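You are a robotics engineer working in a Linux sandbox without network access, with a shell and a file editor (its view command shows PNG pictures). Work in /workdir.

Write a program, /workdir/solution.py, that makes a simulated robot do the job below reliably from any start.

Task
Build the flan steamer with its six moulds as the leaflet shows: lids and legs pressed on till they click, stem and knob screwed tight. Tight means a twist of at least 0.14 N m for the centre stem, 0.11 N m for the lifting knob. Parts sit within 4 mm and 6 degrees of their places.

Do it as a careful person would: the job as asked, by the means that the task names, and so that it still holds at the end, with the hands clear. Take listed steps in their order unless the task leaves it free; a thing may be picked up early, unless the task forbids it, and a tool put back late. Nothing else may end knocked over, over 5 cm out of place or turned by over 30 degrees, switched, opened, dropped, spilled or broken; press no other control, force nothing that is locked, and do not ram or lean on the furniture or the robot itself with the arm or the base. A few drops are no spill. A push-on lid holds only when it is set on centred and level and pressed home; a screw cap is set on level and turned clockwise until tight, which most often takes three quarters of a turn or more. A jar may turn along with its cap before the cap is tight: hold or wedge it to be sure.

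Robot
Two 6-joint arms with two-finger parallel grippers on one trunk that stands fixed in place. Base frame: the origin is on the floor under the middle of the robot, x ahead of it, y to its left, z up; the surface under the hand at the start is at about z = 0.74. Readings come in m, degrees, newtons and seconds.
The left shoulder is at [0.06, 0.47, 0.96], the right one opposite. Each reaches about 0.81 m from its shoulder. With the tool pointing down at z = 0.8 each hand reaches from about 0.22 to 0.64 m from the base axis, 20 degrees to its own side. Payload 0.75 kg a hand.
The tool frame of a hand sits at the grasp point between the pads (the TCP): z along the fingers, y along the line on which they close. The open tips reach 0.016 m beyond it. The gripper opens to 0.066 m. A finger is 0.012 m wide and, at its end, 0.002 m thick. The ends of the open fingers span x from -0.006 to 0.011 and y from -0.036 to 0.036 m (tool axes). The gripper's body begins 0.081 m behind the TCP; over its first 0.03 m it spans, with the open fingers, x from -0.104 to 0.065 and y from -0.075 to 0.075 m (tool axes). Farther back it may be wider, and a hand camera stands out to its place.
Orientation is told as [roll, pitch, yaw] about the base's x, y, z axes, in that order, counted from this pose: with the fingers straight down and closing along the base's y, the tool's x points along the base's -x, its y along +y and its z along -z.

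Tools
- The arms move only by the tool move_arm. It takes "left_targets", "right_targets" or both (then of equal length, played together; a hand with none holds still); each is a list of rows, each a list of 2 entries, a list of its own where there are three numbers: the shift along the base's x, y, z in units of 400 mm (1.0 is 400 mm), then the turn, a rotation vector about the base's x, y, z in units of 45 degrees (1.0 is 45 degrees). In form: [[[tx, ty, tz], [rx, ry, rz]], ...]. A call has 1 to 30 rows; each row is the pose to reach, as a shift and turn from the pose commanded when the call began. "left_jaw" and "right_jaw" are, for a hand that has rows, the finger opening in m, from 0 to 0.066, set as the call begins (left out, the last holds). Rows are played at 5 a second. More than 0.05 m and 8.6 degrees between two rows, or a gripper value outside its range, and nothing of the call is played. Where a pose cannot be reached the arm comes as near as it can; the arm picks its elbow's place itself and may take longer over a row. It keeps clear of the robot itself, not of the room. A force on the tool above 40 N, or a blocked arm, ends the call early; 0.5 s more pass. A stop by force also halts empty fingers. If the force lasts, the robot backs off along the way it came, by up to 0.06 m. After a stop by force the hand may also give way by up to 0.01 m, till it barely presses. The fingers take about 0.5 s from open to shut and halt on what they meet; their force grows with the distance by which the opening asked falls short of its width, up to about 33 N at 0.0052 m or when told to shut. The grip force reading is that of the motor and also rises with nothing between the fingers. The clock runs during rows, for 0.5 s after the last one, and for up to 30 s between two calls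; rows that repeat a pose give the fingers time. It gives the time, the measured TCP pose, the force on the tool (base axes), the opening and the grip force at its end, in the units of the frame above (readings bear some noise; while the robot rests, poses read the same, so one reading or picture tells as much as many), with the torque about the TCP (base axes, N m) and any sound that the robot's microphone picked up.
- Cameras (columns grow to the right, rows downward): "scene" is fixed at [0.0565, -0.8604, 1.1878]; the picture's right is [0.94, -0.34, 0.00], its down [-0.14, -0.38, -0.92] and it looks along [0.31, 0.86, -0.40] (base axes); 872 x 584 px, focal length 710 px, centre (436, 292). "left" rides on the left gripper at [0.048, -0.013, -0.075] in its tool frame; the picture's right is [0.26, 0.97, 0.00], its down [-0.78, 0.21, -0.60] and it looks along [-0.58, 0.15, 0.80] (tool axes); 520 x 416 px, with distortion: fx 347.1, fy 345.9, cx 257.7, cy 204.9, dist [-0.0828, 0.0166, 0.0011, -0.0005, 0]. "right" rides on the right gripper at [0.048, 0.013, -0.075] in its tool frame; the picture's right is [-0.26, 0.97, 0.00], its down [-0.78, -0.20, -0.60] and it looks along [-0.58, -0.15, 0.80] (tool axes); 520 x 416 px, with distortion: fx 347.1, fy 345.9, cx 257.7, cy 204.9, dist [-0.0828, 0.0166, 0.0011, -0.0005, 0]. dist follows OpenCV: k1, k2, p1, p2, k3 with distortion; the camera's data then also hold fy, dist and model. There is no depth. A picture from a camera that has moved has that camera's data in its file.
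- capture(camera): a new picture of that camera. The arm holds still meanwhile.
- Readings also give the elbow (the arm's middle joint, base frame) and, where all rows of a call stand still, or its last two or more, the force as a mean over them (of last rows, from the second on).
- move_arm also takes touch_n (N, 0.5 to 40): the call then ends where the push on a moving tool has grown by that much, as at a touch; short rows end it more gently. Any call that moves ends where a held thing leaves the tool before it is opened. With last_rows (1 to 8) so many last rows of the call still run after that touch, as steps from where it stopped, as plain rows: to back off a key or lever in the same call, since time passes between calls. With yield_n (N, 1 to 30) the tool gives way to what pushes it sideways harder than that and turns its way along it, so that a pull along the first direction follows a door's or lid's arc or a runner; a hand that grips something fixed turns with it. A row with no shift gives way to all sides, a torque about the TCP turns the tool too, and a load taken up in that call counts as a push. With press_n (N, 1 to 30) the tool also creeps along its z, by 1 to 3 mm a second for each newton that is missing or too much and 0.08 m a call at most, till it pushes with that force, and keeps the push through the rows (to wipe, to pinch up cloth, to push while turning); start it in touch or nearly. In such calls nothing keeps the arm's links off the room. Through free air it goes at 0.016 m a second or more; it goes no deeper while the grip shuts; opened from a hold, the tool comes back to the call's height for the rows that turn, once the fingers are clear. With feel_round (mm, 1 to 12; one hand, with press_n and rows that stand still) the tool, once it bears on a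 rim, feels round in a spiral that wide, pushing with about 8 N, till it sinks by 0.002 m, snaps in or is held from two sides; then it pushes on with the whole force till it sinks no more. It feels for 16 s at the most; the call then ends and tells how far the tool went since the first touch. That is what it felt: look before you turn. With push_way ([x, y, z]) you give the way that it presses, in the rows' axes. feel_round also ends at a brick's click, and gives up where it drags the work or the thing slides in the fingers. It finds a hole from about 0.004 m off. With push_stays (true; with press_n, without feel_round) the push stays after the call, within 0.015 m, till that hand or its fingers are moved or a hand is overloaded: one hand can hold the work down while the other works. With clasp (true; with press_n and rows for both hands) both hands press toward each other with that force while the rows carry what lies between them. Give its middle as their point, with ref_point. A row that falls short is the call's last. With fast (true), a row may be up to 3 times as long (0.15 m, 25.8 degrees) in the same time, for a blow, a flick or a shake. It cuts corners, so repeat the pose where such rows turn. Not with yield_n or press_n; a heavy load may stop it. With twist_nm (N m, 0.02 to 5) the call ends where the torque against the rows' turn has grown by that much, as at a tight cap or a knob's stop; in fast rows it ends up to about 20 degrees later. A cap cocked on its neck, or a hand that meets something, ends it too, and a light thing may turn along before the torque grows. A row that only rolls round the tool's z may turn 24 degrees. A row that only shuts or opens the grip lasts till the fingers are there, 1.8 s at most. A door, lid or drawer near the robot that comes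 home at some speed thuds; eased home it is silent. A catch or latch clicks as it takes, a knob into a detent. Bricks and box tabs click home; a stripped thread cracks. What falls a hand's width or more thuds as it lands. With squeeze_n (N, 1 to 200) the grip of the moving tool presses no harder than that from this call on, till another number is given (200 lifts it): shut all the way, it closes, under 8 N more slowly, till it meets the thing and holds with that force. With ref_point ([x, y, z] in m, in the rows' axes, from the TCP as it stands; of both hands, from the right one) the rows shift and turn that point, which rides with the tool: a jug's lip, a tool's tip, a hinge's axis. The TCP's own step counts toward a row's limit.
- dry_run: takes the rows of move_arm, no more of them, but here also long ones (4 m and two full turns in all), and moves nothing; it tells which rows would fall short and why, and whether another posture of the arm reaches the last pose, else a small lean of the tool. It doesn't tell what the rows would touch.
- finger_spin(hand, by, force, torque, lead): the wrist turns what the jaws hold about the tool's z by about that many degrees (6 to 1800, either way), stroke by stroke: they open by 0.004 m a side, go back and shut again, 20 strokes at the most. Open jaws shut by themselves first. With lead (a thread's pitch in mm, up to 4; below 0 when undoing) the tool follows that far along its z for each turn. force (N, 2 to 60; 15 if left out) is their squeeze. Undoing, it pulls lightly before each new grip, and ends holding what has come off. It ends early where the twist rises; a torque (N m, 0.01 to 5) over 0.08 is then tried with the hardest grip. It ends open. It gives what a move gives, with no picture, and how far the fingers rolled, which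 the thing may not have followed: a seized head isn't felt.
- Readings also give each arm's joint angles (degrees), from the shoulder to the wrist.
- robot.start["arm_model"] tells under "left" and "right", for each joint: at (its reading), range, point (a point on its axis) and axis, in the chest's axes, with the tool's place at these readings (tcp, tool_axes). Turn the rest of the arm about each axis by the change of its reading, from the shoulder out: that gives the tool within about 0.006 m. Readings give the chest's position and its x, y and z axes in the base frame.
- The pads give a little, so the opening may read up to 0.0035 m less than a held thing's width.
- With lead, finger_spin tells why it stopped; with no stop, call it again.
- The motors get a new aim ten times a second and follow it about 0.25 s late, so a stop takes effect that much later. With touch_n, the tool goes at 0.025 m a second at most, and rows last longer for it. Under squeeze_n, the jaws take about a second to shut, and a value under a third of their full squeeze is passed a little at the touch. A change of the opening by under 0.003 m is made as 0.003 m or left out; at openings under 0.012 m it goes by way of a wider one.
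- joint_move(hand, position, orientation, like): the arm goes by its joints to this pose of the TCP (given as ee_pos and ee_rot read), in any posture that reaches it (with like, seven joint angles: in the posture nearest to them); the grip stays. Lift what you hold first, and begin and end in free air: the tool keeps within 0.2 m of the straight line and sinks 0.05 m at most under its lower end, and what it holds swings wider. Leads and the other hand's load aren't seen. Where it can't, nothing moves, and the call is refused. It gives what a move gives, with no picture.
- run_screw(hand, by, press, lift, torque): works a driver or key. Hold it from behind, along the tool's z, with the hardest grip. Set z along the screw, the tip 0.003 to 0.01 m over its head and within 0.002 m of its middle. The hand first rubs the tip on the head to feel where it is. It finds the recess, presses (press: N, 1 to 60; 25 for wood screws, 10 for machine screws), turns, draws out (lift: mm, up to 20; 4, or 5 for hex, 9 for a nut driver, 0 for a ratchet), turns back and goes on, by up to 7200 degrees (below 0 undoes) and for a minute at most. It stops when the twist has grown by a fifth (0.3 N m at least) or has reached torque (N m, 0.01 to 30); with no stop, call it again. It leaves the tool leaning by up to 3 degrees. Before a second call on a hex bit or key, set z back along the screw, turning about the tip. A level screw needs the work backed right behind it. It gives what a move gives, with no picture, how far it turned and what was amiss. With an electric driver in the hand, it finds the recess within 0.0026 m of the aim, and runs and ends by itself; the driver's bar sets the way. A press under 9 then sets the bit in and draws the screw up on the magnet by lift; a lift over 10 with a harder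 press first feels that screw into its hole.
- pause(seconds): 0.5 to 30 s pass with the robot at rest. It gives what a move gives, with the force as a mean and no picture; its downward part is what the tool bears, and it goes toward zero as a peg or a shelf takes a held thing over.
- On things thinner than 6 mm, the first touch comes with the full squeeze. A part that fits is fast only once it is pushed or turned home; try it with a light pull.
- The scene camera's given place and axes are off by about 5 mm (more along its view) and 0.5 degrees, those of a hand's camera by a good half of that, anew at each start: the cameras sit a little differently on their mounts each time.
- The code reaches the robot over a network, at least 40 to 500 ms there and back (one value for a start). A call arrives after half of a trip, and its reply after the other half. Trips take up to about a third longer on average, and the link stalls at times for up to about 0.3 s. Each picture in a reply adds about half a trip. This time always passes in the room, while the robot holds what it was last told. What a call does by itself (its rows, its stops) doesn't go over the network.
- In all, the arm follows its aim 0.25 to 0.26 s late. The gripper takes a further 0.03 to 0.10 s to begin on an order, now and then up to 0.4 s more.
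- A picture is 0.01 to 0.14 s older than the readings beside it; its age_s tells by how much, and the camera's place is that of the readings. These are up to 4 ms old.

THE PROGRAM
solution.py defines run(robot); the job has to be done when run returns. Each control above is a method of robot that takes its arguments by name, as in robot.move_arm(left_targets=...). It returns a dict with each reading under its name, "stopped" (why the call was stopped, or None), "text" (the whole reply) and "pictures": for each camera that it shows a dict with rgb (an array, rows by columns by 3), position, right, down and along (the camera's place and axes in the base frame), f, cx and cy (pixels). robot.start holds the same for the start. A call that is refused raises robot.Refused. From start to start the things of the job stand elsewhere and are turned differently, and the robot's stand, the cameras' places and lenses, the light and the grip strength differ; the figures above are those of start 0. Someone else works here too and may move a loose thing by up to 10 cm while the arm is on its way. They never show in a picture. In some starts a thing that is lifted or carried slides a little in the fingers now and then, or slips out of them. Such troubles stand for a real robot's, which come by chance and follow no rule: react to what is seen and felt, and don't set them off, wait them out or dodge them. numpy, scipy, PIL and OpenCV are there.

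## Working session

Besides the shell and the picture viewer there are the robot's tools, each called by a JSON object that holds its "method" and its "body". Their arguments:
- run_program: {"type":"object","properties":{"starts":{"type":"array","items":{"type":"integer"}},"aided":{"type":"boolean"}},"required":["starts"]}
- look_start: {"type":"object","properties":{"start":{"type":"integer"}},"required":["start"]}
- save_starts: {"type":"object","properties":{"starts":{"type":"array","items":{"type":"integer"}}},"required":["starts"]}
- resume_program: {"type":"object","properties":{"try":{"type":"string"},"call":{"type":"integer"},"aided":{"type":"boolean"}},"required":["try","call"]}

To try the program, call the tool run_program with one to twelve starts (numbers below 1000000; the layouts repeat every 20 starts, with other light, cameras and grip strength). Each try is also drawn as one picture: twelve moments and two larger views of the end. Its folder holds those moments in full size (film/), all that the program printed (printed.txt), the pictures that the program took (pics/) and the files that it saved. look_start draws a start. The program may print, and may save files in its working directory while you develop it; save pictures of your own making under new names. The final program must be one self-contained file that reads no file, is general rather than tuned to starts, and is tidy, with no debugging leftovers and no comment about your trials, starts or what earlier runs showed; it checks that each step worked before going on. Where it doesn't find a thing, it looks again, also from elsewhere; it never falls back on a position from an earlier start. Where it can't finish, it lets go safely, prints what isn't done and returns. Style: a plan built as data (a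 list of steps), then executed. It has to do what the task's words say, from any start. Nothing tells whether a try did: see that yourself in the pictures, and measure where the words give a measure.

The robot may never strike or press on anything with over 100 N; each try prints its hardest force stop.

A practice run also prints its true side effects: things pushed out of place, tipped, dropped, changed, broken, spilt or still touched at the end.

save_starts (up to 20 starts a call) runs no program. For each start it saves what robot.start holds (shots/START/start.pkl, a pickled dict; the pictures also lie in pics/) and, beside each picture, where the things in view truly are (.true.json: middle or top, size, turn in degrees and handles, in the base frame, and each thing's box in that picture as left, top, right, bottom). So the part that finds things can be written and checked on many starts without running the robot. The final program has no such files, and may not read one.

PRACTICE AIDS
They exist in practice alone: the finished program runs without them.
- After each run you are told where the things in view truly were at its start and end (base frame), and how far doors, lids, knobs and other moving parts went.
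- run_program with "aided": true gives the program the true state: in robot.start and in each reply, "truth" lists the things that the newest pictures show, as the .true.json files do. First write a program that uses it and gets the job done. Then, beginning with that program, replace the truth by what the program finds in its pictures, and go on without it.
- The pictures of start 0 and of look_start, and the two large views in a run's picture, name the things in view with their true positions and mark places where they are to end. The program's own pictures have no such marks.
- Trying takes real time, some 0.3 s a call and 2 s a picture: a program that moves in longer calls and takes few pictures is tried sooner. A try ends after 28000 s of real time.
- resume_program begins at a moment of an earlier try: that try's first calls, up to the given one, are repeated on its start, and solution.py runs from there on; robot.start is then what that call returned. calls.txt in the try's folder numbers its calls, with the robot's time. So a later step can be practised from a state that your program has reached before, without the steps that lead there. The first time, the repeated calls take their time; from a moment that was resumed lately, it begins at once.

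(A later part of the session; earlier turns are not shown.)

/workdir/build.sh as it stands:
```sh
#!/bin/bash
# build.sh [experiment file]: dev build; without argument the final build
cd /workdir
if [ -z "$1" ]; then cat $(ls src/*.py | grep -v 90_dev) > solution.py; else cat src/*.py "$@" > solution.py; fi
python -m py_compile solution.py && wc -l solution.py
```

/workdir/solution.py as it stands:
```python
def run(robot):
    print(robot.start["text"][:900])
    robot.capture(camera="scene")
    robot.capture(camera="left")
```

```bash
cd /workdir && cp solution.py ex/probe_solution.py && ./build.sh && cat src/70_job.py
```

```text
1926 solution.py


# ---------------------------------------------------------------- the work

# Poses of the left hand, mirrored for the right, that look over the table from above everything on it:
# x, y, z, yaw and lean.
SURVEY = [(0.30, 0.15, 0.98, 30, 0), (0.42, 0.22, 0.97, 75, 0), (0.40, 0.10, 0.96, 0, 0), (0.36, 0.12, 0.98, -70, 0),
          (0.28, 0.25, 1.0, 0, -10), (0.47, 0.36, 1.0, 0, 0), (0.46, 0.32, 1.0, -125, 0), (0.28, 0.45, 1.0, 0, -10)]
REST = SURVEY[-1]
SEEN = 0.55  # share of a part's outline that must lie on edges of the picture
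SLIDE = np.array([3 * MM, 0.3 * MM, 4 * MM, 0.3 * DEG, 6 * DEG, 0])  # how far a part may move between the pads
NUDGES = MM * np.array([(0, 0, 0), (0, 0, 0), (1.8, 0, 0), (-1.8, 0, 0), (0, 1.5, 0), (0, -1.5, 0)])
TOUCH = 6  # the least push, in N as read, that is more than the joints' friction
WRIST_FRICTION = 0.06
ATTEMPTS = 12


def stirring(pose, top, bottom, radius):
    """Poses that lower the fingertips from top to bottom over a pose while the wrist swings them in circles."""
    steps = np.arange(26) if radius else np.array([0, 3, 22, 25])
    heights = np.interp(steps, (0, 3, 22, 25), (top + 1.5, top - 1.2, top - 2.7, bottom)) * MM
    swings = np.interp(steps, (0, 2, 6, 10, 18, 22), (0, 0.5, 0.5, 1, 1, 0)) * radius * MM / HAND
    wrist = frame(apply(pose, (0, 0, -HAND)))
    return [wrist @ frame(height * UP, rot_exp(swing * rot_z(step * 45 * DEG)[:, 0])) @ inverse(wrist) @ pose
            for step, height, swing in zip(steps, heights, swings)]


def likely_slides(view, part):
    """The moves of a held part between the pads, far down and round, that best match a view."""
    tool, held, hold, found = part.parent.pose(), part.relative(), HOLDS[part.kind], []
    steps = MM * np.array([(x, 0, z) for x in np.arange(-6, 6.1, 1.2) for z in np.arange(-3, 3, 1.2)])
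    for sunk in np.arange(0, part.shape.height - (hold.height - hold.depth) * MM, 6 * MM):
        for angle in np.arange(-21, 22, 3) * DEG:
            move = PADS @ frame(rotation=rot_y(angle)) @ inverse(PADS) @ frame(-sunk * held[:3, 2])
            pose = tool @ move @ held
            points, tangents, weights = outline(view, part, pixels=5.0, pose=pose)
            if weights.sum() > 15:
                points = apply(pose, points) + (steps @ tool[:3, :3].T)[:, None]
                uv, normals = view.project_edges(points, tangents @ pose[:3, :3].T)
                scores = view.agreement(uv, normals, 3.0) @ balanced(weights, normals[0])
                found.append((scores.max(), shifted(move, steps[scores.argmax()])))
    return [move for _, move in sorted(found, key=lambda entry: -entry[0])[:4]]


def hand_pose(arm, x, y, z, yaw, lean):
    return frame((x, -SIDE[arm.hand] * y, z), tool_axes(SIDE[arm.hand] * yaw * DEG, lean * DEG))


class Slot:
    """A place for a part, on another part or on the table."""

    def __init__(self, carrier, local):
        self.carrier, self.local = carrier, local

    def pose(self):
        return self.carrier.pose() @ self.local if self.carrier else self.local

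    def place(self):
        return self.pose()[:3, 3]


class Builder:
    def __init__(self, robot):
        self.belief = Belief()
        self.arms = [Arm(robot, self.belief, hand) for hand in ("right", "left")]
        self.room = Room(self.belief)
        self.in_work = None
        self.attempt = 0

    # -------- moving about

    def nearer_arm(self, point):
        return min(self.arms, key=lambda arm: arm.distance(point))

    def use(self, arm):
        """Lets this arm work, with the other one out of the way."""
        if arm is not self.arm:
            self.travel(hand_pose(self.arm, *REST))
            self.arm = arm

    def travel(self, goal, opening=None):
        """Takes the hand to a pose, and sets its opening where that is safe."""
        arm = self.arm
        if opening is not None and opening < arm.width - 3 * MM:
            arm.set_jaw(opening, 1)
        arm.follow(Planner(self.room, arm, arm.load).route(goal, arm.width), rest=2)
        if opening is not None and opening > arm.width + 3 * MM:
            arm.set_jaw(opening, 1)

    def rise(self, by):
        arm = self.arm
        arm.go(Planner(self.room, arm).within_reach(shifted(arm.pose(), by * UP)), 0.01, free=False)

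    # -------- seeing

    def sight(self, view, parts, sigmas, about=None, need=SEEN, tries=16):
        """Fits parts to a view, allowing that the first, which carries the others, has moved by sigmas.
        Gives the share of their outline that matched, or None if they are not in view."""
        known = self.belief.snapshot()
        parts[0].loosen(sigmas, about)
        share = fit(view, parts, self.room.parts, need, tries)
        if share is None or share < need:
            self.belief.restore(known)
        return share

    def sight_steamer(self, view, without=None):
        """Follows the steamer, which slides on the table when it is touched."""
        parts = [part for part in self.room.steamer() if part is not without]
        for across, turn, tries in ((2, 1.5, 16), (7, 7, 80), (20, 25, 300)):
            share = self.sight(view, parts, spread(across, 0.3, 0.05, turn), tries=tries)
            if share is None or share >= SEEN:
                return share is not None
        return False

    def find_steamer(self):
        """Looks from high up for the steamer, which someone may have moved."""
        arm, base, parts = self.arm, self.room.base, self.room.steamer()
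        was = base.relative()
        self.rise(0.08)
        for pose in Planner(self.room, arm).viewpoints(base.place() + 0.05 * UP, 0.34)[:3]:
            self.travel(pose)
            view = arm.look()
            for shift in [np.zeros(3)] + [rot_z(turn) @ (0.07, 0, 0) for turn in TURNS[::3]]:
                base.put(None, shifted(was, shift), np.zeros(6))
                if (self.sight(view, parts, spread(20, 1.5, 0.2, 25), need=0.65, tries=200) or 0) >= 0.65:
                    return
            base.put(None, was, spread(1, 1, 0.1, 1))
        raise Trouble("the steamer was not found")

    def sight_load(self, view):
        """Follows the held part, which may have slid between the pads or been twisted in them."""
        part, pads = self.arm.load, self.arm.pose() @ PADS
        known, held = self.belief.snapshot(), part.local
        best = self.sight(view, [part], spread(0.1, 0.1, 0.1, 0.05), need=0.5) or 0
        guesses = [(np.eye(4), SLIDE, pads, 0.5, 150), (np.eye(4), part.doubt(2.5, 4, 4, 8), None, 0.63, 150)]
        if best < 0.5:
            guesses += [(move, spread(1, 1.5, 2, 0), pads, 0.55, 40) for move in likely_slides(view, part)]
        for move, sigmas, about, least, tries in guesses:
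            if best < 0.57:
                fitted, need = (self.belief.snapshot(), part.local), max(least, best + 0.12)
                self.belief.restore(known)
                part.local = move @ held
                if (share := self.sight(view, [part], sigmas, about, need, tries) or 0) >= need:
                    best = share
                else:
                    self.belief.restore(fitted[0])
                    part.local = fitted[1]

    def sight_loose(self, view, target):
        """Checks that a part and its neighbours are where they were."""
        for part in sorted(self.room.parts, key=lambda part: norm(part.place() - target.place())):
            tops, ways = apply(part.pose(), part.shape.discs[:, :3]), np.vstack([np.eye(3)[:2], -np.eye(3)[:2]])
            rim = (tops[:, None] + part.shape.discs[:, None, 3:] * ways).reshape(-1, 3)
            neighbour = (not part.rides_on(self.room.base) and norm(part.place() - target.place()) < 0.16
                         and view.shows(rim).mean() > 0.8)
            if part is target or neighbour:
                need = 0.4 if part.lies() else 0.5
                share = self.sight(view, [part], part.doubt(3, 0.3, 0.05, 4), need=need, tries=24)
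                if (share or 0) < need if part is target else share is not None and share < 0.33:
                    self.room.forget(part)
                    raise Trouble(f"a {part.kind} is not where it was")

    @contextlib.contextmanager
    def looking_back(self):
        """Work on earlier views sets the arms' readings back; this restores the present ones."""
        try:
            yield self.room
        finally:
            for arm in self.arms:
                arm.tool.read(arm.reading)

    def search(self, kind, spots):
        """Looks closely at one spot after the other, from several sides, till a lost part of the kind is found."""
        missing = len(self.room.lost)
        for spot in spots:
            tallest = max(part.shape.height for part in self.room.lost)
            spot = np.array([*spot[:2], TRAY_Z + 0.01 + 0.2 * tallest])
            self.use(self.nearer_arm(spot))
            poses, views = Planner(self.room, self.arm).viewpoints(spot, 0.25 + 0.5 * tallest)[:3], []
            for pose in poses:
                self.travel(pose, OPEN)
                views.append(self.arm.look())
                with self.looking_back() as room:
                    room.locate(kind, views, around(spot, 0.15))
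                    if kind in RODS and kind in room.last_seen and len(views) == max(2, len(poses)):
                        room.locate(kind, views, around(spot, 0.12), fallen=True)
                if len(self.room.lost) < missing:
                    return

    def table_spots(self, first):
        """Spots that together cover the table, nearest to a point first."""
        table = MAP[self.room.in_table > 0]
        low, high = table.min(0), table.max(0)
        return sorted((np.array([x, y, TRAY_Z]) for x in np.linspace(low[0] + 0.07, high[0], 3)
                       for y in np.linspace(low[1], high[1], 6)), key=lambda spot: norm(spot - first))

    def survey(self, step):
        """Looks over the table with both hands and finds everything on it."""
        views, higher = [], 0.012 * (self.attempt % 4) * UP
        for arm in self.arms:
            arm.take_aim()
            for yaw in (0, 30, -30):
                arm.go(hand_pose(arm, *REST[:3], yaw, REST[4]), 0.04, rest=2)
                if arm.find_camera():
                    break
        for arm in self.arms:
            for place in SURVEY:
                arm.go(shifted(hand_pose(arm, *place), higher), 0.04, rest=2)
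                views.append(arm.look())
        with self.looking_back() as room:
            if room.base in room.lost:
                room.read_table(views)
                room.calibrate(views)
            room.read_table(views)
            hints = {kind: room.locate(kind, views, room.in_table > -0.2) for kind in COUNTS}
        for part in list(room.lost):
            self.search(part.kind, hints[part.kind])
        room.pins = [part.place() for part in room.loose("leg") + room.loose("stem")]

    # -------- handling a part

    def close_on(self, hold):
        self.arm.set_jaw(0)
        if abs(self.arm.width - hold.width * MM) > 3.5 * MM:
            raise Trouble("the fingers did not close on the part")

    def take(self, part, grip):
        arm, hold = self.arm, HOLDS[part.kind]
        self.in_work = part
        self.travel(shifted(part.pose() @ grip, HOVER * UP), hold.opening * MM)
        self.sight_loose(arm.look(), part)
        arm.go(part.pose() @ grip, 0.012, rest=2)
        if (self.sight(arm.look(), [part], part.doubt(0.7, 0.2, 0.05, 1), need=0.45) or 0) < 0.3:
            raise Trouble(f"a {part.kind} is not between the fingers")
        arm.settle(part.pose() @ grip, np.zeros(3), 1.0 * MM)
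        self.close_on(hold)
        held = inverse(arm.pose()) @ part.pose()
        held[1, 3] -= apply(held, hold.height * MM * UP)[1]
        part.put(arm.tool, held, part.doubt(0.6, 0.5, 0.4, 1))
        if part.lies():
            part.loosen(SLIDE, arm.pose() @ PADS)
        arm.load = part
        self.slide_nearer(part)
        self.rise(0.025)

    def slide_nearer(self, part):
        """Slides a gripped part toward the arm, as far as there is room, while it is too heavy to lift out there."""
        arm, room = self.arm, self.room
        free = room.free_for(part, 5 * MM) & (room.in_table > 0.03)
        level = shifted(arm.pose(), -8 * MM * UP)
        while arm.burden(arm.tool.q, part)[1] > HEAVY and (allowed := free & around(part.place(), 0.025)).any():
            step = (room.best_spot(allowed, arm.distance(MAP))[:3, 3] - part.place()) * (1, 1, 0)
            if arm.distance(part.place() + step) > arm.distance(part.place()) - 6 * MM:
                break
            level = shifted(level, step)
            arm.go(level, 2.5 * MM, free=False)

    def let_go(self, carrier, local, sigmas):
        arm, part = self.arm, self.arm.load
        arm.bear_down(0)
        arm.load = None
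        arm.set_jaw(HOLDS[part.kind].opening * MM)
        part.put(carrier, local, sigmas)

    def turn_for(self, place):
        return Planner(self.room, self.arm, self.arm.load, lenient=True).best_turn(place)

    def set_down(self, spot):
        """Puts the held part on a free spot."""
        arm, part, turn = self.arm, self.arm.load, self.turn_for(spot)
        self.travel(shifted(spot @ turn @ inverse(part.relative()), 0.025 * UP))
        self.sight_load(arm.look())
        arm.go(shifted(spot @ turn @ inverse(part.relative()), -3 * MM * UP), 0.005, rest=2, free=False)
        self.let_go(None, frame((*part.place()[:2], spot[2, 3]), (spot @ turn)[:3, :3]), part.doubt(1, 0.3, 0.1, 1))
        self.rise(0.035)
        self.sight_loose(arm.look(), part)

    def handy_spot(self, arm, part):
        """A free spot for a part, well within an arm's reach."""
        room, radius = self.room, part.shape.radius
        allowed = room.free_for(part, 0.025) & (room.in_table > radius) & ~around(room.base.place(), 0.13 + radius)
        return room.best_spot(allowed, np.abs(arm.distance(MAP) - 0.42) + 0.2 * norm(MAP - part.place())
                              - 2 * np.minimum(room.gaps(part) - radius, 0.06)
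                              - 2 * np.minimum(room.flat(), part.shape.height / 2))

    def put_aside(self):
        """Sets the held part down on a handy spot, upright or lying as it is held."""
        part = self.arm.load
        rest = lying(part.shape, bearing(part.pose()[:, 2])) if part.lies() else np.eye(4)
        self.set_down(self.handy_spot(self.arm, part) @ rest)

    def choices(self, kind):
        """Loose parts of a kind with an arm to take them, best first: the nearer arm, then the part last handled,
        then the side that has more of them, then the nearest."""
        if not self.room.loose(kind):
            self.search(kind, self.table_spots(self.room.last_seen.get(kind, self.room.base.place())))
        parts = self.room.loose(kind)
        if not parts:
            raise DeadEnd(f"no {kind} was found")
        nearer = {part: self.nearer_arm(part.place()) for part in parts}

        def rank(choice):
            part, arm = choice
            return (arm is not nearer[part], part is not self.in_work, -list(nearer.values()).count(arm),
                    arm.distance(part.place()))

        return sorted(itertools.product(parts, self.arms), key=rank)

    def places_for(self, part, planner, slots):
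        """Where an arm may take a part, best first: the slots, else a handier spot.
        A lying rod is first stood up, or else laid down so that it can be."""
        arm = planner.arm
        if part.lies():
            spot = self.handy_spot(arm, part)
            yield Slot(None, spot)
            for turn in (50, -50, 20, -20, 80, -80, 110, -110, 0):
                laid = spot @ lying(part.shape, bearing(arm.shoulder - spot[:3, 3]) + turn * DEG)
                if planner.best_grip(part, laid, spot) is not None:
                    yield Slot(None, laid)
        else:
            shared = any(self.nearer_arm(other.place()) is not arm for other in self.room.loose(part.kind))
            yield from sorted(slots, key=lambda slot: arm.distance(slot.place()), reverse=not shared)
            with contextlib.suppress(Trouble):
                if part.kind != "stem" and norm((spot := self.handy_spot(arm, part))[:3, 3] - part.place()) > 0.03:
                    yield Slot(None, spot)

    def next_move(self, kind, slots):
        """An arm, a part, a grip, and the place that the grip suits."""
        for lenient in (False, True):
            for part, arm in self.choices(kind):
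                planner = Planner(self.room, arm, part, lenient)
                for place in self.places_for(part, planner, slots):
                    if (grip := planner.best_grip(part, part.pose(), place.pose())) is not None:
                        return arm, part, grip, place
        raise Trouble(f"there is no way to take a {kind} to its place")

    def fetch(self, kind, slots):
        """Takes up a part of the kind with a grip that suits one of the slots, which it gives."""
        for _ in range(3 + COUNTS[kind]):
            arm, part, grip, place = self.next_move(kind, slots)
            self.use(arm)
            self.take(part, grip)
            if place in slots:
                return place
            self.set_down(place.pose())
        raise Trouble(f"no {kind} can be taken to its place")

    def insert(self, slot):
        """Brings the held part into its place, by sight, and feels and sees that it went in."""
        arm, part = self.arm, self.arm.load
        hold, planner = HOLDS[part.kind], Planner(self.room, arm, part, lenient=True)

        def goal(height, nudge=np.zeros(3)):
            pose = shifted(slot.pose(), height * MM * UP) @ inverse(part.relative())
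            return shifted(pose, rot_z(bearing(pose[:3, 0])) @ nudge)

        def look():
            view = arm.look()
            self.sight_load(view)
            return self.sight_steamer(view)

        def height():
            return ((part.place() - slot.place())[2] + tilt(part.pose()) * part.shape.radius) / MM

        self.travel(planner.within_reach(goal(hold.entries[0] + 22)))
        arm.take_aim()
        seen = look()
        for entry in hold.entries:
            depth = max(entry - 6, hold.rest - 1.5)
            inside = (entry + max(depth, hold.rest)) / 2
            for nudge in NUDGES:
                if planner.strain(goal(entry + 4)) == np.inf:
                    raise Trouble(f"the {part.kind} has turned too far in the fingers")
                arm.go(goal(entry + 4), 0.008, free=False)
                if not look() and not seen:
                    self.find_steamer()
                    raise Trouble("the steamer was not where it had been")
                tip = part.relative()[:3, 3]
                arm.settle(goal(entry + 3, nudge), tip, 0.7 * MM, entry == hold.entries[0])
                arm.sink(stirring(goal(0, nudge), entry, depth, hold.stir), tip)
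                if height() > inside and arm.push < TOUCH and not arm.clicks:
                    arm.sink(stirring(goal(-min(height() - depth, 5), nudge), entry, depth, hold.stir), tip)
                look()
                if arm.clicks or height() < inside and norm((part.place() - slot.place())[:2]) < 3.5 * MM:
                    break
            else:
                raise Trouble(f"the {part.kind} does not go in")
        if depth > hold.rest:
            arm.go(goal(hold.rest - 1.5), 0.003, rest=2, free=False)

    def press(self, most):
        """Pushes down harder and harder till there is a click, and keeps the hand from drifting aside."""
        arm, start, pull = self.arm, self.arm.reading, np.zeros(3)
        for force in range(6, 48, 3):
            drift = (arm.reading - start)[:3, 3]
            pull = pull - 0.4 * drift * (1, 1, 0)
            enough = arm.clicks or arm.push > most or drift[2] < -10 * MM
            if enough or not arm.bear_down(force, 2, shifted(start, pull)):
                break
        arm.bear_down(0, 4)

    def press_pin(self, leg):
        """Pushes a leg with the fingertips on its shoulder, as it would slide through a grip on its side."""
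        arm, hold = self.arm, HOLDS["pin"]
        axes = inverse(leg.pose())[:3, :3] @ arm.pose()[:3, :3]
        turn = bearing(axes[:, 1]) - np.pi / 2
        grip = grip_pose(hold, turn, np.arcsin(axes[:, 2] @ rot_z(turn)[:, 0]))
        arm.go(leg.pose() @ grip, 0.008)
        self.sight_steamer(arm.look())
        arm.settle(leg.pose() @ grip, np.zeros(3), 0.8 * MM)
        self.close_on(hold)
        self.press(hold.press)
        arm.set_jaw(hold.opening * MM)
        if not arm.clicks:
            raise Trouble("the leg did not click")

    def check_seated(self, part, local):
        """Looks whether a part that was let go sits in its place."""
        view = self.arm.look()
        self.sight_steamer(view, part)
        for sigmas in (np.zeros(6), part.doubt(4, 4, 6, 4)):
            if (self.sight(view, [part], sigmas, need=0.5, tries=60) or 0) >= 0.5:
                off = inverse(local) @ part.relative()
                if norm(off[:2, 3]) < 2.5 * MM and abs(off[2, 3]) < 2.5 * MM and tilt(off) < 4 * DEG:
                    return
                break
        raise Trouble(f"the {part.kind} does not sit in its place")

    # -------- the kinds of step

    def set_up(self, step):
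        """Stands the base where both arms can work on it."""
        room = self.room
        right, left = (arm.distance(MAP) for arm in self.arms)
        allowed = ((room.in_table > 0.05) & (room.in_tray < -0.087) & (room.gaps(room.base) > 0.09)
                   & (MAP[..., 0] > STAND_EDGE[0] + 0.135))
        too_far = np.maximum(np.minimum(left, right) - 0.55, 0)
        spot = room.best_spot(allowed, np.maximum(right + 0.03, left) + 3 * too_far)
        if not self.arm.load:
            self.fetch("base", [Slot(None, spot)])
        self.set_down(spot)
        self.in_work = None

    def open_slots(self, step):
        steamer = self.room.steamer()
        slots = [Slot(carrier, frame(np.multiply(place, MM))) for carrier in steamer if carrier.kind == step.carrier
                 for place in step.places]
        return [slot for slot in slots
                if not any(part.kind == step.kind and norm(part.place() - slot.place()) < 0.012 for part in steamer)]

    def put_on(self, step):
        """Fills the step's places; a part that is to click is pressed home."""
        hold = HOLDS[step.kind]
        while slots := self.open_slots(step):
            slot = slots[0] if self.arm.load else self.fetch(step.kind, slots)
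            arm, part = self.arm, self.arm.load
            slot = Slot(slot.carrier, slot.local @ self.turn_for(slot.pose()))
            arm.clicks = 0
            try:
                self.insert(slot)
                if step.click:
                    self.press(hold.press)
            except Trouble:
                if not (step.click and arm.clicks):
                    raise
            if step.click and not arm.clicks and part.kind != "leg":
                raise Trouble(f"the {part.kind} did not click")
            local = slot.local if step.click else shifted(slot.local, hold.rest * MM * UP)
            self.let_go(slot.carrier, local, part.doubt(0.6, 0.7, 0.4, 1))
            if step.click and not arm.clicks:
                self.press_pin(part)
            self.rise(0.035)
            if not step.click:
                self.check_seated(part, local)
            self.in_work = None

    def creep(self, need):
        """Turns on in small steps; tells whether the twist rose well over what is needed."""
        arm, twists_felt = self.arm, [0, 0]
        arm.bear_down(9)
        while arm.tool.q[5] < 167 * DEG and len(twists_felt) < 48 and max(twists_felt) < 2 * need:
            arm.roll(2 * DEG, 2 * DEG, 2)
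            twists_felt.append(arm.twist - WRIST_FRICTION)
        return max(twists_felt) >= 2 * need or len(twists_felt) >= 48 and sorted(twists_felt)[-3] > 1.4 * need

    def tighten(self, step):
        """Screws a part down, stroke by stroke, bearing on it so that the steamer does not turn along."""
        part, hold = next(part for part in self.room.steamer() if part.kind == step.kind), HOLDS[step.kind]

        def upright(arm):
            """The grip from straight above that leaves the wrist the longest stroke."""
            stand = frame(part.place(), rot_z(bearing(part.pose()[:, 0])))
            poses = [stand @ grip_pose(hold, turn, 0, 0) for turn in TURNS[::3]]
            return min(poses, key=lambda pose: abs(arm.tool.reading_for(pose)[5] + 140 * DEG))

        self.use(max(self.arms, key=lambda arm: min(arm.tool.reading_for(upright(arm))[2], 40 * DEG)))
        arm = self.arm
        self.travel(Planner(self.room, arm).within_reach(shifted(upright(arm), 0.04 * UP)), hold.opening * MM)
        for stroke in range(12):
            view = arm.look()
            if not self.sight_steamer(view, part) and stroke == 0:
                self.find_steamer()
                raise Trouble("the steamer was not where it had been")
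            self.sight(view, [part], part.doubt(0.4, 0.7, 0.3, 6), need=0.5)
            arm.roll(arm.tool.reading_for(upright(arm))[5] - arm.tool.q[5] + 1e-6, 20 * DEG)
            arm.settle(upright(arm), np.zeros(3), 0.7 * MM)
            self.close_on(hold)
            arm.bear_down(9)
            start = arm.tool.q[5]
            tight = not arm.roll(160 * DEG - start, 11 * DEG, twist_nm=0.1) and self.creep(step.twist)
            if tight and part.relative()[2, 3] > (step.places[0][2] + 0.75 * hold.rest) * MM:
                print(f"The {part.kind} jams above its place and is turned back.")
                arm.roll(-160 * DEG - arm.tool.q[5], 11 * DEG)
                tight = False
            part.local = part.local @ frame(rotation=rot_z(start - arm.tool.q[5]))
            part.put(part.parent, part.relative(), part.doubt(0.4, 0.8, 0.3, 3))
            arm.bear_down(0)
            arm.set_jaw(hold.opening * MM)
            if tight:
                self.rise(0.04)
                return
        raise Trouble(f"the {part.kind} does not get tight")

    # -------- when something goes wrong

    def recover(self):
        """Frees the hand, so that the part in work is taken anew, and finds what has just been lost."""
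        arm, part = self.arm, self.in_work
        if arm.has_dropped():
            self.room.forget(part)
            arm.load = None
        elif part and isinstance(part.parent, Part):
            part.put(None, part.pose(), part.doubt(2, 1, 1, 2))
        if not arm.load:
            arm.set_jaw(arm.width + 0.016)
        self.rise(0.03)
        if arm.load and part.kind != "base" and (part.kind != "stem" or self.attempt % 2):
            self.put_aside()
        for part in list(self.room.lost):
            if part.kind in self.room.last_seen and not arm.load:
                self.search(part.kind, [self.room.last_seen[part.kind]])

    def carry_out(self, step):
        for self.attempt in range(ATTEMPTS):
            try:
                return getattr(self, step.action)(step)
            except Trouble as trouble:
                print(f"{step.action} {step.kind}: {trouble}")
            for _ in range(2):
                with contextlib.suppress(Trouble):
                    self.recover()
                    break
        raise DeadEnd(f"{ATTEMPTS} attempts failed")

    def stand_back(self):
        """Sets down whatever is held and takes the hand clear."""
        with contextlib.suppress(Trouble):
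            if self.arm.load:
                self.put_aside()
        with contextlib.suppress(Trouble):
            self.travel(hand_pose(self.arm, *REST))


# ---------------------------------------------------------------- the job, as the leaflet shows it

class Step(NamedTuple):
    action: str  # the method of Builder that does it
    kind: str
    carrier: str = None  # the kind of part that it goes on
    places: list = ()  # its places on each such part, in mm
    click: bool = False
    twist: float = 0.0  # in N m


PLAN = [
    Step("survey", "parts"),
    Step("set_up", "base"),
    Step("put_on", "mould", "base", [seat + 13.6 * UP for seat in SEATS]),
    Step("put_on", "lid", "mould", [36 * UP], click=True),
    Step("put_on", "leg", "base", [peg + 13 * UP for peg in PEGS], click=True),
    Step("put_on", "shelf", "base", [81 * UP]),
    Step("put_on", "stem", "base", [14.4 * UP]),
    Step("tighten", "stem", "base", [14.4 * UP], twist=0.14),
    Step("put_on", "mould", "shelf", [seat + 3.6 * UP for seat in SEATS]),
    Step("put_on", "lid", "mould", [36 * UP], click=True),
    Step("put_on", "knob", "stem", [147 * UP]),
    Step("tighten", "knob", "stem", [147 * UP], twist=0.11),
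]


def run(robot):
    builder, to_do = Builder(robot), list(PLAN)
    try:
        while to_do:
            builder.carry_out(to_do[0])
            to_do.pop(0)
        print("The steamer is built.")
    except Exception as reason:
        print(f"Stopped: {reason}. Not done:", ", ".join(f"{step.action} {step.kind}" for step in to_do))
    finally:
        builder.stand_back()
```

```bash
cd /workdir && cat src/60_planning.py src/50_room.py
```

```text
# ---------------------------------------------------------------- grips and ways

class Hold(NamedTuple):
    """How a kind of part is held and put in its place. Lengths are in mm."""
    height: float  # middle of the pads' contact on the part's axis
    depth: float  # how far the fingertips reach past it
    lowest: float  # the fingertips stay above this height of the part
    width: float  # opening when it is held
    opening: float  # opening to take it and to let it go
    entries: tuple = (0,)  # heights over its place at which it must find its way in
    rest: float = 0  # height over its place at which it lies before it is pressed or screwed
    stir: float = 1  # radius of the circles in which it feels for its way in
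    grip_turns: int = 24  # turns in which it can be taken
    place_turns: int = 24  # turns in which it fits its place
    easy_lean: float = 15  # lean of the hand, in degrees, that does it little harm
    press: float = 37  # the most that it is pushed with to make it click, in N as read
    weight: float = 0.06  # as the joints feel it, in kg


HOLDS = {
    "base": Hold(21, 5.5, 15.5, 5, 22, place_turns=3, easy_lean=25, weight=0.6),
    "mould": Hold(38, 12, 10, 51, 66, (6.5,), stir=0, easy_lean=30, weight=0.12),
    "lid": Hold(16.5, 4.5, 12, 16, 34, (6,), 1.5, stir=2.5, weight=0.02),
    "leg": Hold(60, 10, 40, 12.5, 28, (9,), 1.3, press=18),
    "pin": Hold(74.5, 3.5, 69, 4.5, 28),
    "shelf": Hold(16, 8, 7.5, 21.6, 36, (9,), place_turns=3, weight=0.6),
    "stem": Hold(124, 12, 100, 22.8, 40, (90.5, 12.5), 3.4, easy_lean=10, weight=0.13),
    "knob": Hold(19, 7, 9, 38.5, 54, (11,), 6, stir=2.5, grip_turns=8),
}
TURNS = np.arange(24) * 15 * DEG
LEANS = (0, 4, 8, 12, 16, 20, 25, 30, 36, 42, 48, 54, 60)
STAND_EDGE = (0.165, 0.845)  # x and z of the upper front edge of the robot's own stand
HOVER = 0.045
LEAST_BEND = 33 * DEG


def grip_pose(hold, turn, lean, off_axis=PAD_MIDDLE):
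    """The tool's pose in the frame of the part that it holds."""
    axes = tool_axes(turn, lean)
    height = max(hold.height, hold.lowest + hold.depth * np.cos(lean) + 6 * abs(np.sin(lean)))
    return frame(height * MM * UP - axes @ (off_axis, 0, TIP - hold.depth * MM), axes)


def grip_leans(part, place):
    """The leans of the hand against a part's axis that are worth trying, each with its cost.
    A rod is stood up only with the camera toward its top, from where the whole of it can be seen."""
    if not part.lies():
        easy = HOLDS[part.kind].easy_lean
        return [(sign * a * DEG, factor * (a / easy) ** 2) for a in LEANS for sign, factor in ((1, 1), (-1, 1.5))]
    if tilt(place) < DEG:
        return [(-a * DEG, ((a - 60) / 30) ** 2) for a in (60, 54, 66, 48, 75)]
    return [(sign * a * DEG, ((a - 90) / 45) ** 2) for a in (90, 75, 105, 60, 120) for sign in (-1, 1)]


def hand_points(opening):
    """Points on the fingers, the gripper's body and the camera, in the tool frame."""
    points = [(48 + x, y, -62) for x in (-12, 12) for y in (-25, -10, 10, 25)]
    for z in (17, 11, 4, -4, -14, -24, -35, -47, -60, -72):
        back, front, thick = (np.interp(-z, (-17, 16, 35, 60), sizes)
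                              for sizes in ((-2.5, -13, -20, -22), (10, 16, 23, 26), (3, 15, 32, 42)))
        points += [(x, side * (opening / MM / 2 + y), z) for x in np.linspace(back, front, 3)
                   for y in np.linspace(0, thick, 3) for side in (1, -1)]
    points += [(x, y, z) for i, x in enumerate(np.linspace(-104, 65, 12))
               for j, y in enumerate(np.linspace(-75, 75, 11))
               for z in ((-81, -111, -160) if i in (0, 11) or j in (0, 10) else (-81,))]
    return MM * np.array(points)


def part_points(part):
    """Points on a held part, in the tool frame."""
    ring = np.array([rot_z(a)[:, 0] for a in TURNS[::3]])
    discs = part.shape.discs
    return apply(part.relative(), (discs[:, None, :3] + discs[:, None, 3:] * ring).reshape(-1, 3))


def column_gap(points, columns, most):
    """The least distance from the points to the columns, up to most."""
    reach = columns[:, 3:] + most
    columns = columns[(columns[:, :3] + reach > points.min(0)).all(1)
                      & (columns[:, :2] - reach < points.max(0)[:2]).all(1)]
    points = points[points[:, 2] < columns[:, 2].max(initial=0) + most]
    beside = np.hypot(points[:, :1] - columns[:, 0], points[:, 1:2] - columns[:, 1]) - columns[:, 3]
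    above = points[:, 2:] - columns[:, 2]
    return np.where((beside > 0) & (above > 0), np.hypot(beside, above), np.maximum(beside, above)).min(initial=most)


class Planner:
    """Judges poses and ways of one arm, as the room is now, leaving one part out of account.
    A lenient one accepts a straighter arm and narrower gaps."""

    def __init__(self, room, arm, without=None, lenient=False):
        self.arm = arm
        self.least_bend, self.least_gap = (LEAST_BEND - 9 * DEG, 0.5 * MM) if lenient else (LEAST_BEND, 3 * MM)
        self.most_stoop = 69.5 if lenient else 68
        self.leaflet, self.leaflet_half = inverse(room.leaflet[0]), room.leaflet[1] + 0.01
        rims = MAP[::3, ::3][np.abs(room.in_tray[::3, ::3]) < 3.5 * MM]
        self.columns = np.vstack([room.columns(without), np.c_[rims[:, :2], np.tile((0.752, 0.004), (len(rims), 1))],
                                  *((*pin[:2], 0.755, 0.003) for pin in room.pins), (*arm.shoulder[:2], 1.0, 0.08)])

    def clearance(self, pose, points, most=0.03):
        _, _, joints = forward(self.arm.shoulder, joints_for(self.arm.shoulder, pose))
        forearm = np.linspace(joints[2], joints[3], 8)[3:] - 0.045 * UP
        points = np.vstack([apply(pose, points), forearm])
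        ahead, aside, up = apply(self.leaflet, points).T
        to_leaflet = np.max([0.42 * up - 0.91 * ahead, np.abs(aside) - self.leaflet_half, up - 0.28], 0).min()
        to_stand = (points[:, ::2] - STAND_EDGE).max(1).min()
        return min(column_gap(points, self.columns, most), to_leaflet, to_stand, points[:, 2].min() - TRAY_Z + 5 * MM)

    def strain(self, pose):
        """How awkward a pose is for the arm; infinite if it cannot work there."""
        q = self.arm.tool.reading_for(pose) / DEG
        if not (q[1] < self.most_stoop and self.least_bend / DEG < q[2] < 155
                and abs(q[3]) < 75 and 10 < q[4] < 118 and abs(q[5]) < 160):
            return np.inf
        return 0.15 * (q[5] / 90) ** 2 + 0.3 * (q[3] / 45) ** 2 + (max(0, 45 - q[2]) / 14) ** 2

    def cost(self, pose, points, rise):
        """Strain at the pose and above it, plus a cost for coming near to things."""
        strain = max(self.strain(pose), self.strain(shifted(pose, rise * UP)))
        gap = self.clearance(pose, points, 0.014) if strain < np.inf else 0
        return strain + 3 * (1 - gap / 0.014) ** 2 if gap > self.least_gap else np.inf

    def place_costs(self, kind, place, grip):
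        """The cost of putting a part on its place in each of TURNS."""
        hold = HOLDS[kind]
        points, rise = hand_points(hold.opening * MM), (hold.entries[0] + 12) * MM
        return np.array([self.cost(place @ frame(rotation=rot_z(turn)) @ grip, points, rise) for turn in TURNS])

    def best_grip(self, part, pose, place):
        """The best grip that takes the part from a pose to a place, or None."""
        hold = HOLDS[part.kind]
        hold = hold._replace(depth=hold.width / 5) if part.lies() else hold
        points, best = hand_points(hold.opening * MM), (np.inf, None)
        for lean, least in grip_leans(part, place):
            if least > best[0]:
                continue
            there = self.place_costs(part.kind, place, grip_pose(hold, 0, lean))
            there = least + np.tile(there.reshape(hold.place_turns, -1).min(0), hold.place_turns)
            for k in range(0, 24, 24 // hold.grip_turns):
                grip = grip_pose(hold, TURNS[k], lean)
                if there[k] < best[0] and abs((pose @ grip)[2, 1]) < 0.14:
                    cost = there[k] + self.cost(pose @ grip, points, HOVER)
                    best = (cost, grip) if cost < best[0] else best
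        return best[1]

    def best_turn(self, place):
        """The turn on its place that suits the held part best."""
        part = self.arm.load
        every = 24 // HOLDS[part.kind].place_turns
        costs = self.place_costs(part.kind, place, inverse(part.relative()))[::every]
        if costs.min() == np.inf:
            raise Trouble(f"the {part.kind} cannot be put there as it is held")
        return frame(rotation=rot_z(TURNS[::every][costs.argmin()]))

    def within_reach(self, pose):
        """The pose with the fingers swung outward as far as the arm needs to get there."""
        axis = -rot_z(bearing(pose[:3, 3] - self.arm.shoulder))[:, 1]
        for lean in np.arange(0, 60, 2) * DEG:
            leaned = frame(pose[:3, 3], rot_exp(axis * lean) @ pose[:3, :3])
            if self.arm.tool.reading_for(leaned)[2] > LEAST_BEND - 2 * DEG:
                return leaned
        raise Trouble("a place is out of reach")

    def route(self, goal, opening):
        """Poses up from here, across as low as is safe, and down to the goal."""
        arm, here = self.arm, self.arm.pose()
        points = np.vstack([hand_points(opening)] + ([part_points(arm.load)] if arm.load else []))
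        for level in np.arange(0.80, 1.03, 0.0125):
            ends = [self.within_reach(shifted(pose, max(0, level - apply(pose, points)[:, 2].min()) * UP))
                    for pose in (here, goal)]
            a, b = (joints_for(arm.shoulder, end) for end in ends)
            rows = 2 + int(max(np.abs(b - a).max() / (7 * DEG), norm((ends[1] - ends[0])[:3, 3]) / 0.03))
            across = [forward(arm.shoulder, q)[0] for q in np.linspace(a, b, rows)]
            if all(self.clearance(pose, points) > 0.018 for pose in across):
                return line(here, ends[0], 0.03) + across + line(ends[1], goal, 0.025)
        raise Trouble("there is no free way")

    def viewpoints(self, point, distance):
        """Free poses from which the hand's camera sees a point, from different sides, best first."""
        arm, points, found = self.arm, hand_points(OPEN), []
        camera = arm.camera.local
        for turn, lean in itertools.product(TURNS, (-15 * DEG, 0, 20 * DEG)):
            axes = tool_axes(turn, lean)
            pose = frame(point - axes @ (camera[:3, 3] + distance * camera[:3, 2]), axes)
            if self.strain(pose) < np.inf and pose[2, 3] > 0.83 and self.clearance(pose, points) > 0.02:
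                found.append((self.strain(pose) + lean, turn, pose))
        chosen = []
        for _, turn, pose in sorted(found, key=lambda entry: entry[0]):
            if all(abs(wrap(turn - other)) > 55 * DEG for other, _ in chosen):
                chosen.append((turn, pose))
        return [pose for _, pose in chosen]


# ---------------------------------------------------------------- the room

COUNTS = {"base": 1, "shelf": 1, "lid": 6, "mould": 6, "stem": 1, "knob": 1, "leg": 3}


def around(point, radius):
    return norm((MAP - point)[..., :2]) < radius


def lying(shape, yaw):
    """The pose of a rod that lies with its middle on the origin and its top toward yaw."""
    return frame(shape.radius * UP, rot_z(yaw) @ rot_y(90 * DEG)) @ frame(-shape.height / 2 * UP)


class Room:
    """What has been found: the parts, the trays and the leaflet."""

    def __init__(self, belief):
        self.belief = belief
        self.lost = [Part(belief, kind, np.eye(4), np.zeros(6)) for kind, n in COUNTS.items() for _ in range(n)]
        self.base = self.lost[0]
        self.parts = []
        self.pins = []  # where the rods stood on their tray
        self.last_seen = {}
        self.in_tray = self.in_table = -np.ones(MAP.shape[:2], np.float32)
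        self.leaflet = frame((0.6, 0, TABLE_Z)), 0.3

    def steamer(self):
        """The base, then all that has been put on it."""
        return [self.base] + [part for part in self.parts if part.rides_on(self.base) and part is not self.base]

    def loose(self, kind):
        return [part for part in self.parts if part.kind == kind and part.parent is None]

    def forget(self, part):
        self.last_seen[part.kind] = part.place()
        part.put(None, part.pose(), np.zeros(6))
        self.parts.remove(part)
        self.lost.insert(0, part)

    def read_table(self, views):
        """Finds the blue trays, the table between them, and the foot of the white leaflet."""
        red, _, blue = cv2.split(table_picture(views) + 1)
        blueness = (blue - red) / (blue + red)
        low, high = np.percentile(blueness[(MAP[..., 0] < 0.6) & (red > 40)], (30, 93))
        trays = [rectangle(points) for points in patches(blueness > 0.3 * low + 0.7 * high, 0.025)[:2]]
        if len(trays) < 2:
            raise Trouble("the two trays were not found")
        self.in_tray = depth_inside(trays)
        self.in_table = depth_inside([cv2.convexHull(np.vstack(trays))])
        table = MAP[self.in_table > 0]
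        wood = np.median(blueness[(self.in_table > 0) & (self.in_tray < 0)])
        behind = (self.in_table < 0) & (MAP[..., 0] > table[:, 0].mean())
        self.leaflet = frame((table[:, 0].max() + 0.06, table[:, 1].mean(), TABLE_Z)), 0.3
        for points in patches(behind & (blueness > wood / 2) & (red > 70), 0.01)[:1]:
            ends = MAP[tuple(cv2.approxPolyDP(cv2.convexHull(points), 5, True)[:, 0, ::-1].T)]
            left, right = max(zip(ends, np.roll(ends, 1, 0)), key=lambda pair: pair[0][1] - pair[1][1])
            self.leaflet = frame((left + right) / 2, rot_z(bearing(left - right) - np.pi / 2)), norm(left - right) / 2

    def floor(self, point):
        """The height of what a thing stands on there, and how sure that is in mm."""
        depth = on_map(self.in_tray, point)
        return (TRAY_Z if depth > 0 else TABLE_Z), (0.3 if abs(depth) > 0.012 else 2.0)

    def columns(self, without=None):
        """The parts as upright columns: x, y, top, radius."""
        found = [np.zeros((0, 4))]
        for part in self.parts:
            if part is not without:
                pose, radii = part.pose(), part.shape.discs[:, 3]
                tops = apply(pose, part.shape.discs[:, :3]) + np.outer(radii * np.sin(tilt(pose)), UP)
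                found.append(np.c_[tops, radii])
        return np.vstack(found)

    def gaps(self, without=None):
        """For each place of the map, how far it is to the nearest part."""
        free = np.ones(MAP.shape[:2], np.uint8)
        for x, y, _, radius in (self.columns(without) - (*MAP[0, 0], 0)) / GRID:
            cv2.circle(free, (round(y), round(x)), round(radius), 0, -1)
        return GRID * cv2.distanceTransform(free, cv2.DIST_L2, 5)

    def flat(self):
        """For each place of the map, how far it is to a tray's rim or pin."""
        return np.min([np.abs(self.in_tray)] + [norm((MAP - pin)[..., :2]) for pin in self.pins], 0)

    def free_for(self, part, margin):
        """The places of the map where a part would stand level and this clear of other things."""
        return (self.gaps(part) > part.shape.radius + margin) & (self.flat() > part.shape.radius + 0.012)

    def best_spot(self, allowed, cost):
        """The pose on the table or a tray at the allowed place of least cost."""
        if not allowed.any():
            raise Trouble("there is no free place on the table")
        point = MAP[allowed][cost[allowed].argmin()]
        return frame((*point[:2], self.floor(point)[0]))

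    def candidates(self, kind, views, area, count):
        if kind in ("base", "shelf"):
            wider = cv2.dilate(area.astype(np.uint8), np.ones((55, 55), np.uint8)) > 0
            scores, turns = spider_map(score_map(views, SEAT, wider))
        else:
            scores, turns = score_map(views, SHAPES[kind], area), np.zeros(area.shape)
        return [frame((*MAP[index][:2], self.floor(MAP[index])[0]), rot_z(turns[index] + more * DEG))
                for score, index in peaks(scores * area, count, 0.015) if score > 0.1
                for more in ((0, 15, 30) if kind == "knob" else (0,))]

    def fallen_candidates(self, kind, views, area, count):
        """Likely poses of a rod that leans or lies. A tray's rim has the outline of a lying rod, but is not pale."""
        rests = [frame(7 * MM * UP, rot_z(yaw) @ rot_y(angle)) for angle in np.arange(9, 85, 9.3) * DEG
                 for yaw in np.linspace(0, 2 * np.pi, int(40 * np.sin(angle)), endpoint=False)]
        rests += [frame(SHAPES[kind].radius * UP, rot_z(yaw * DEG) @ rot_y(90 * DEG)) for yaw in range(0, 360, 6)]
        found = [(score, shifted(rest, (*MAP[index][:2], self.floor(MAP[index])[0])))
                 for rest in rests for score, index in peaks(score_map(views, SHAPES[kind], area, rest), 1, 0)]
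        found.sort(key=lambda entry: -entry[0])
        return [pose for _, pose in found[:40]
                if tilt(pose) < 60 * DEG or shine(views, SHAPES[kind], pose) > 0.55][:count]

    def try_at(self, part, pose, views, across=20, tries=80):
        """Fits the part near a pose to the views; gives how well they bear it out."""
        part.put(None, pose, np.zeros(6))
        along, tip = (self.floor(pose[:3, 3])[1], 0.1) if tilt(pose) < DEG else (1, 1) if part.lies() else (3, 4)
        part.loosen(part.doubt(across, along, tip, 5))
        shares = [fit(view.recalled(), [part], self.parts, 0.5, tries) for view in views]
        shares = [share for share in shares if share is not None]
        return sum(shares) / (len(shares) + 0.15)

    def calibrate(self, views):
        """Finds the base between the trays in the view that shows it best, and learns from the other
        views of it how far the arms are from their readings."""
        between = (self.in_tray < -0.02) & (self.in_table > -0.04)
        known, trials = self.belief.snapshot(), []
        for view in views:
            for pose in self.candidates("base", [view], between, 2):
                share = self.try_at(self.base, pose, [view])
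                trials.append((share * (on_map(self.in_tray, self.base.place()) < 0), pose, view))
                self.belief.restore(known)
            if any(share > 0.8 for share, _, _ in trials):
                break
        for _, pose, first in sorted(trials, key=lambda trial: -trial[0])[:4]:
            self.try_at(self.base, pose, [first])
            matched = [first]
            for view in views * 2:
                if view not in matched and (fit(view.recalled(), [self.base], need=0.6, tries=60) or 0) >= 0.6:
                    matched.append(view)
            if all(sum(view.camera is other.camera for view in matched) >= 2 for other in views):
                self.parts.append(self.lost.pop(0))
                return
            self.belief.restore(known)
        raise Trouble("the base was not found")

    def locate(self, kind, views, area, fallen=False):
        """Looks in the views for the lost parts of a kind. Gives the likeliest places that it turned down."""
        lost = [part for part in self.lost if part.kind == kind]
        room = min(SHAPES[kind].radius, 0.03) - 5 * MM
        candidates = self.fallen_candidates if fallen else self.candidates
        across, tries, least = (5, 100, 0.42) if fallen else (3, 12, 0.52)
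        poses = candidates(kind, views, area & (self.gaps() > room), 2 * len(lost) + 4) if lost else []
        tried = [(1.0, pose) for pose in poses]
        for need in (0.68, least):
            waiting, tried = sorted(tried, key=lambda entry: -entry[0]), []
            for share, pose in waiting:
                if not lost or on_map(self.gaps(), pose[:3, 3]) < room:
                    continue
                known = self.belief.snapshot()
                share = self.try_at(lost[0], pose, views, across, tries) if share > need else share
                if share > need and on_map(self.gaps(), lost[0].place()) > room:
                    self.lost.remove(lost[0])
                    self.parts.append(lost.pop(0))
                else:
                    self.belief.restore(known)
                    tried.append((share, pose))
        return [pose[:3, 3] for _, pose in tried[:3]]
```

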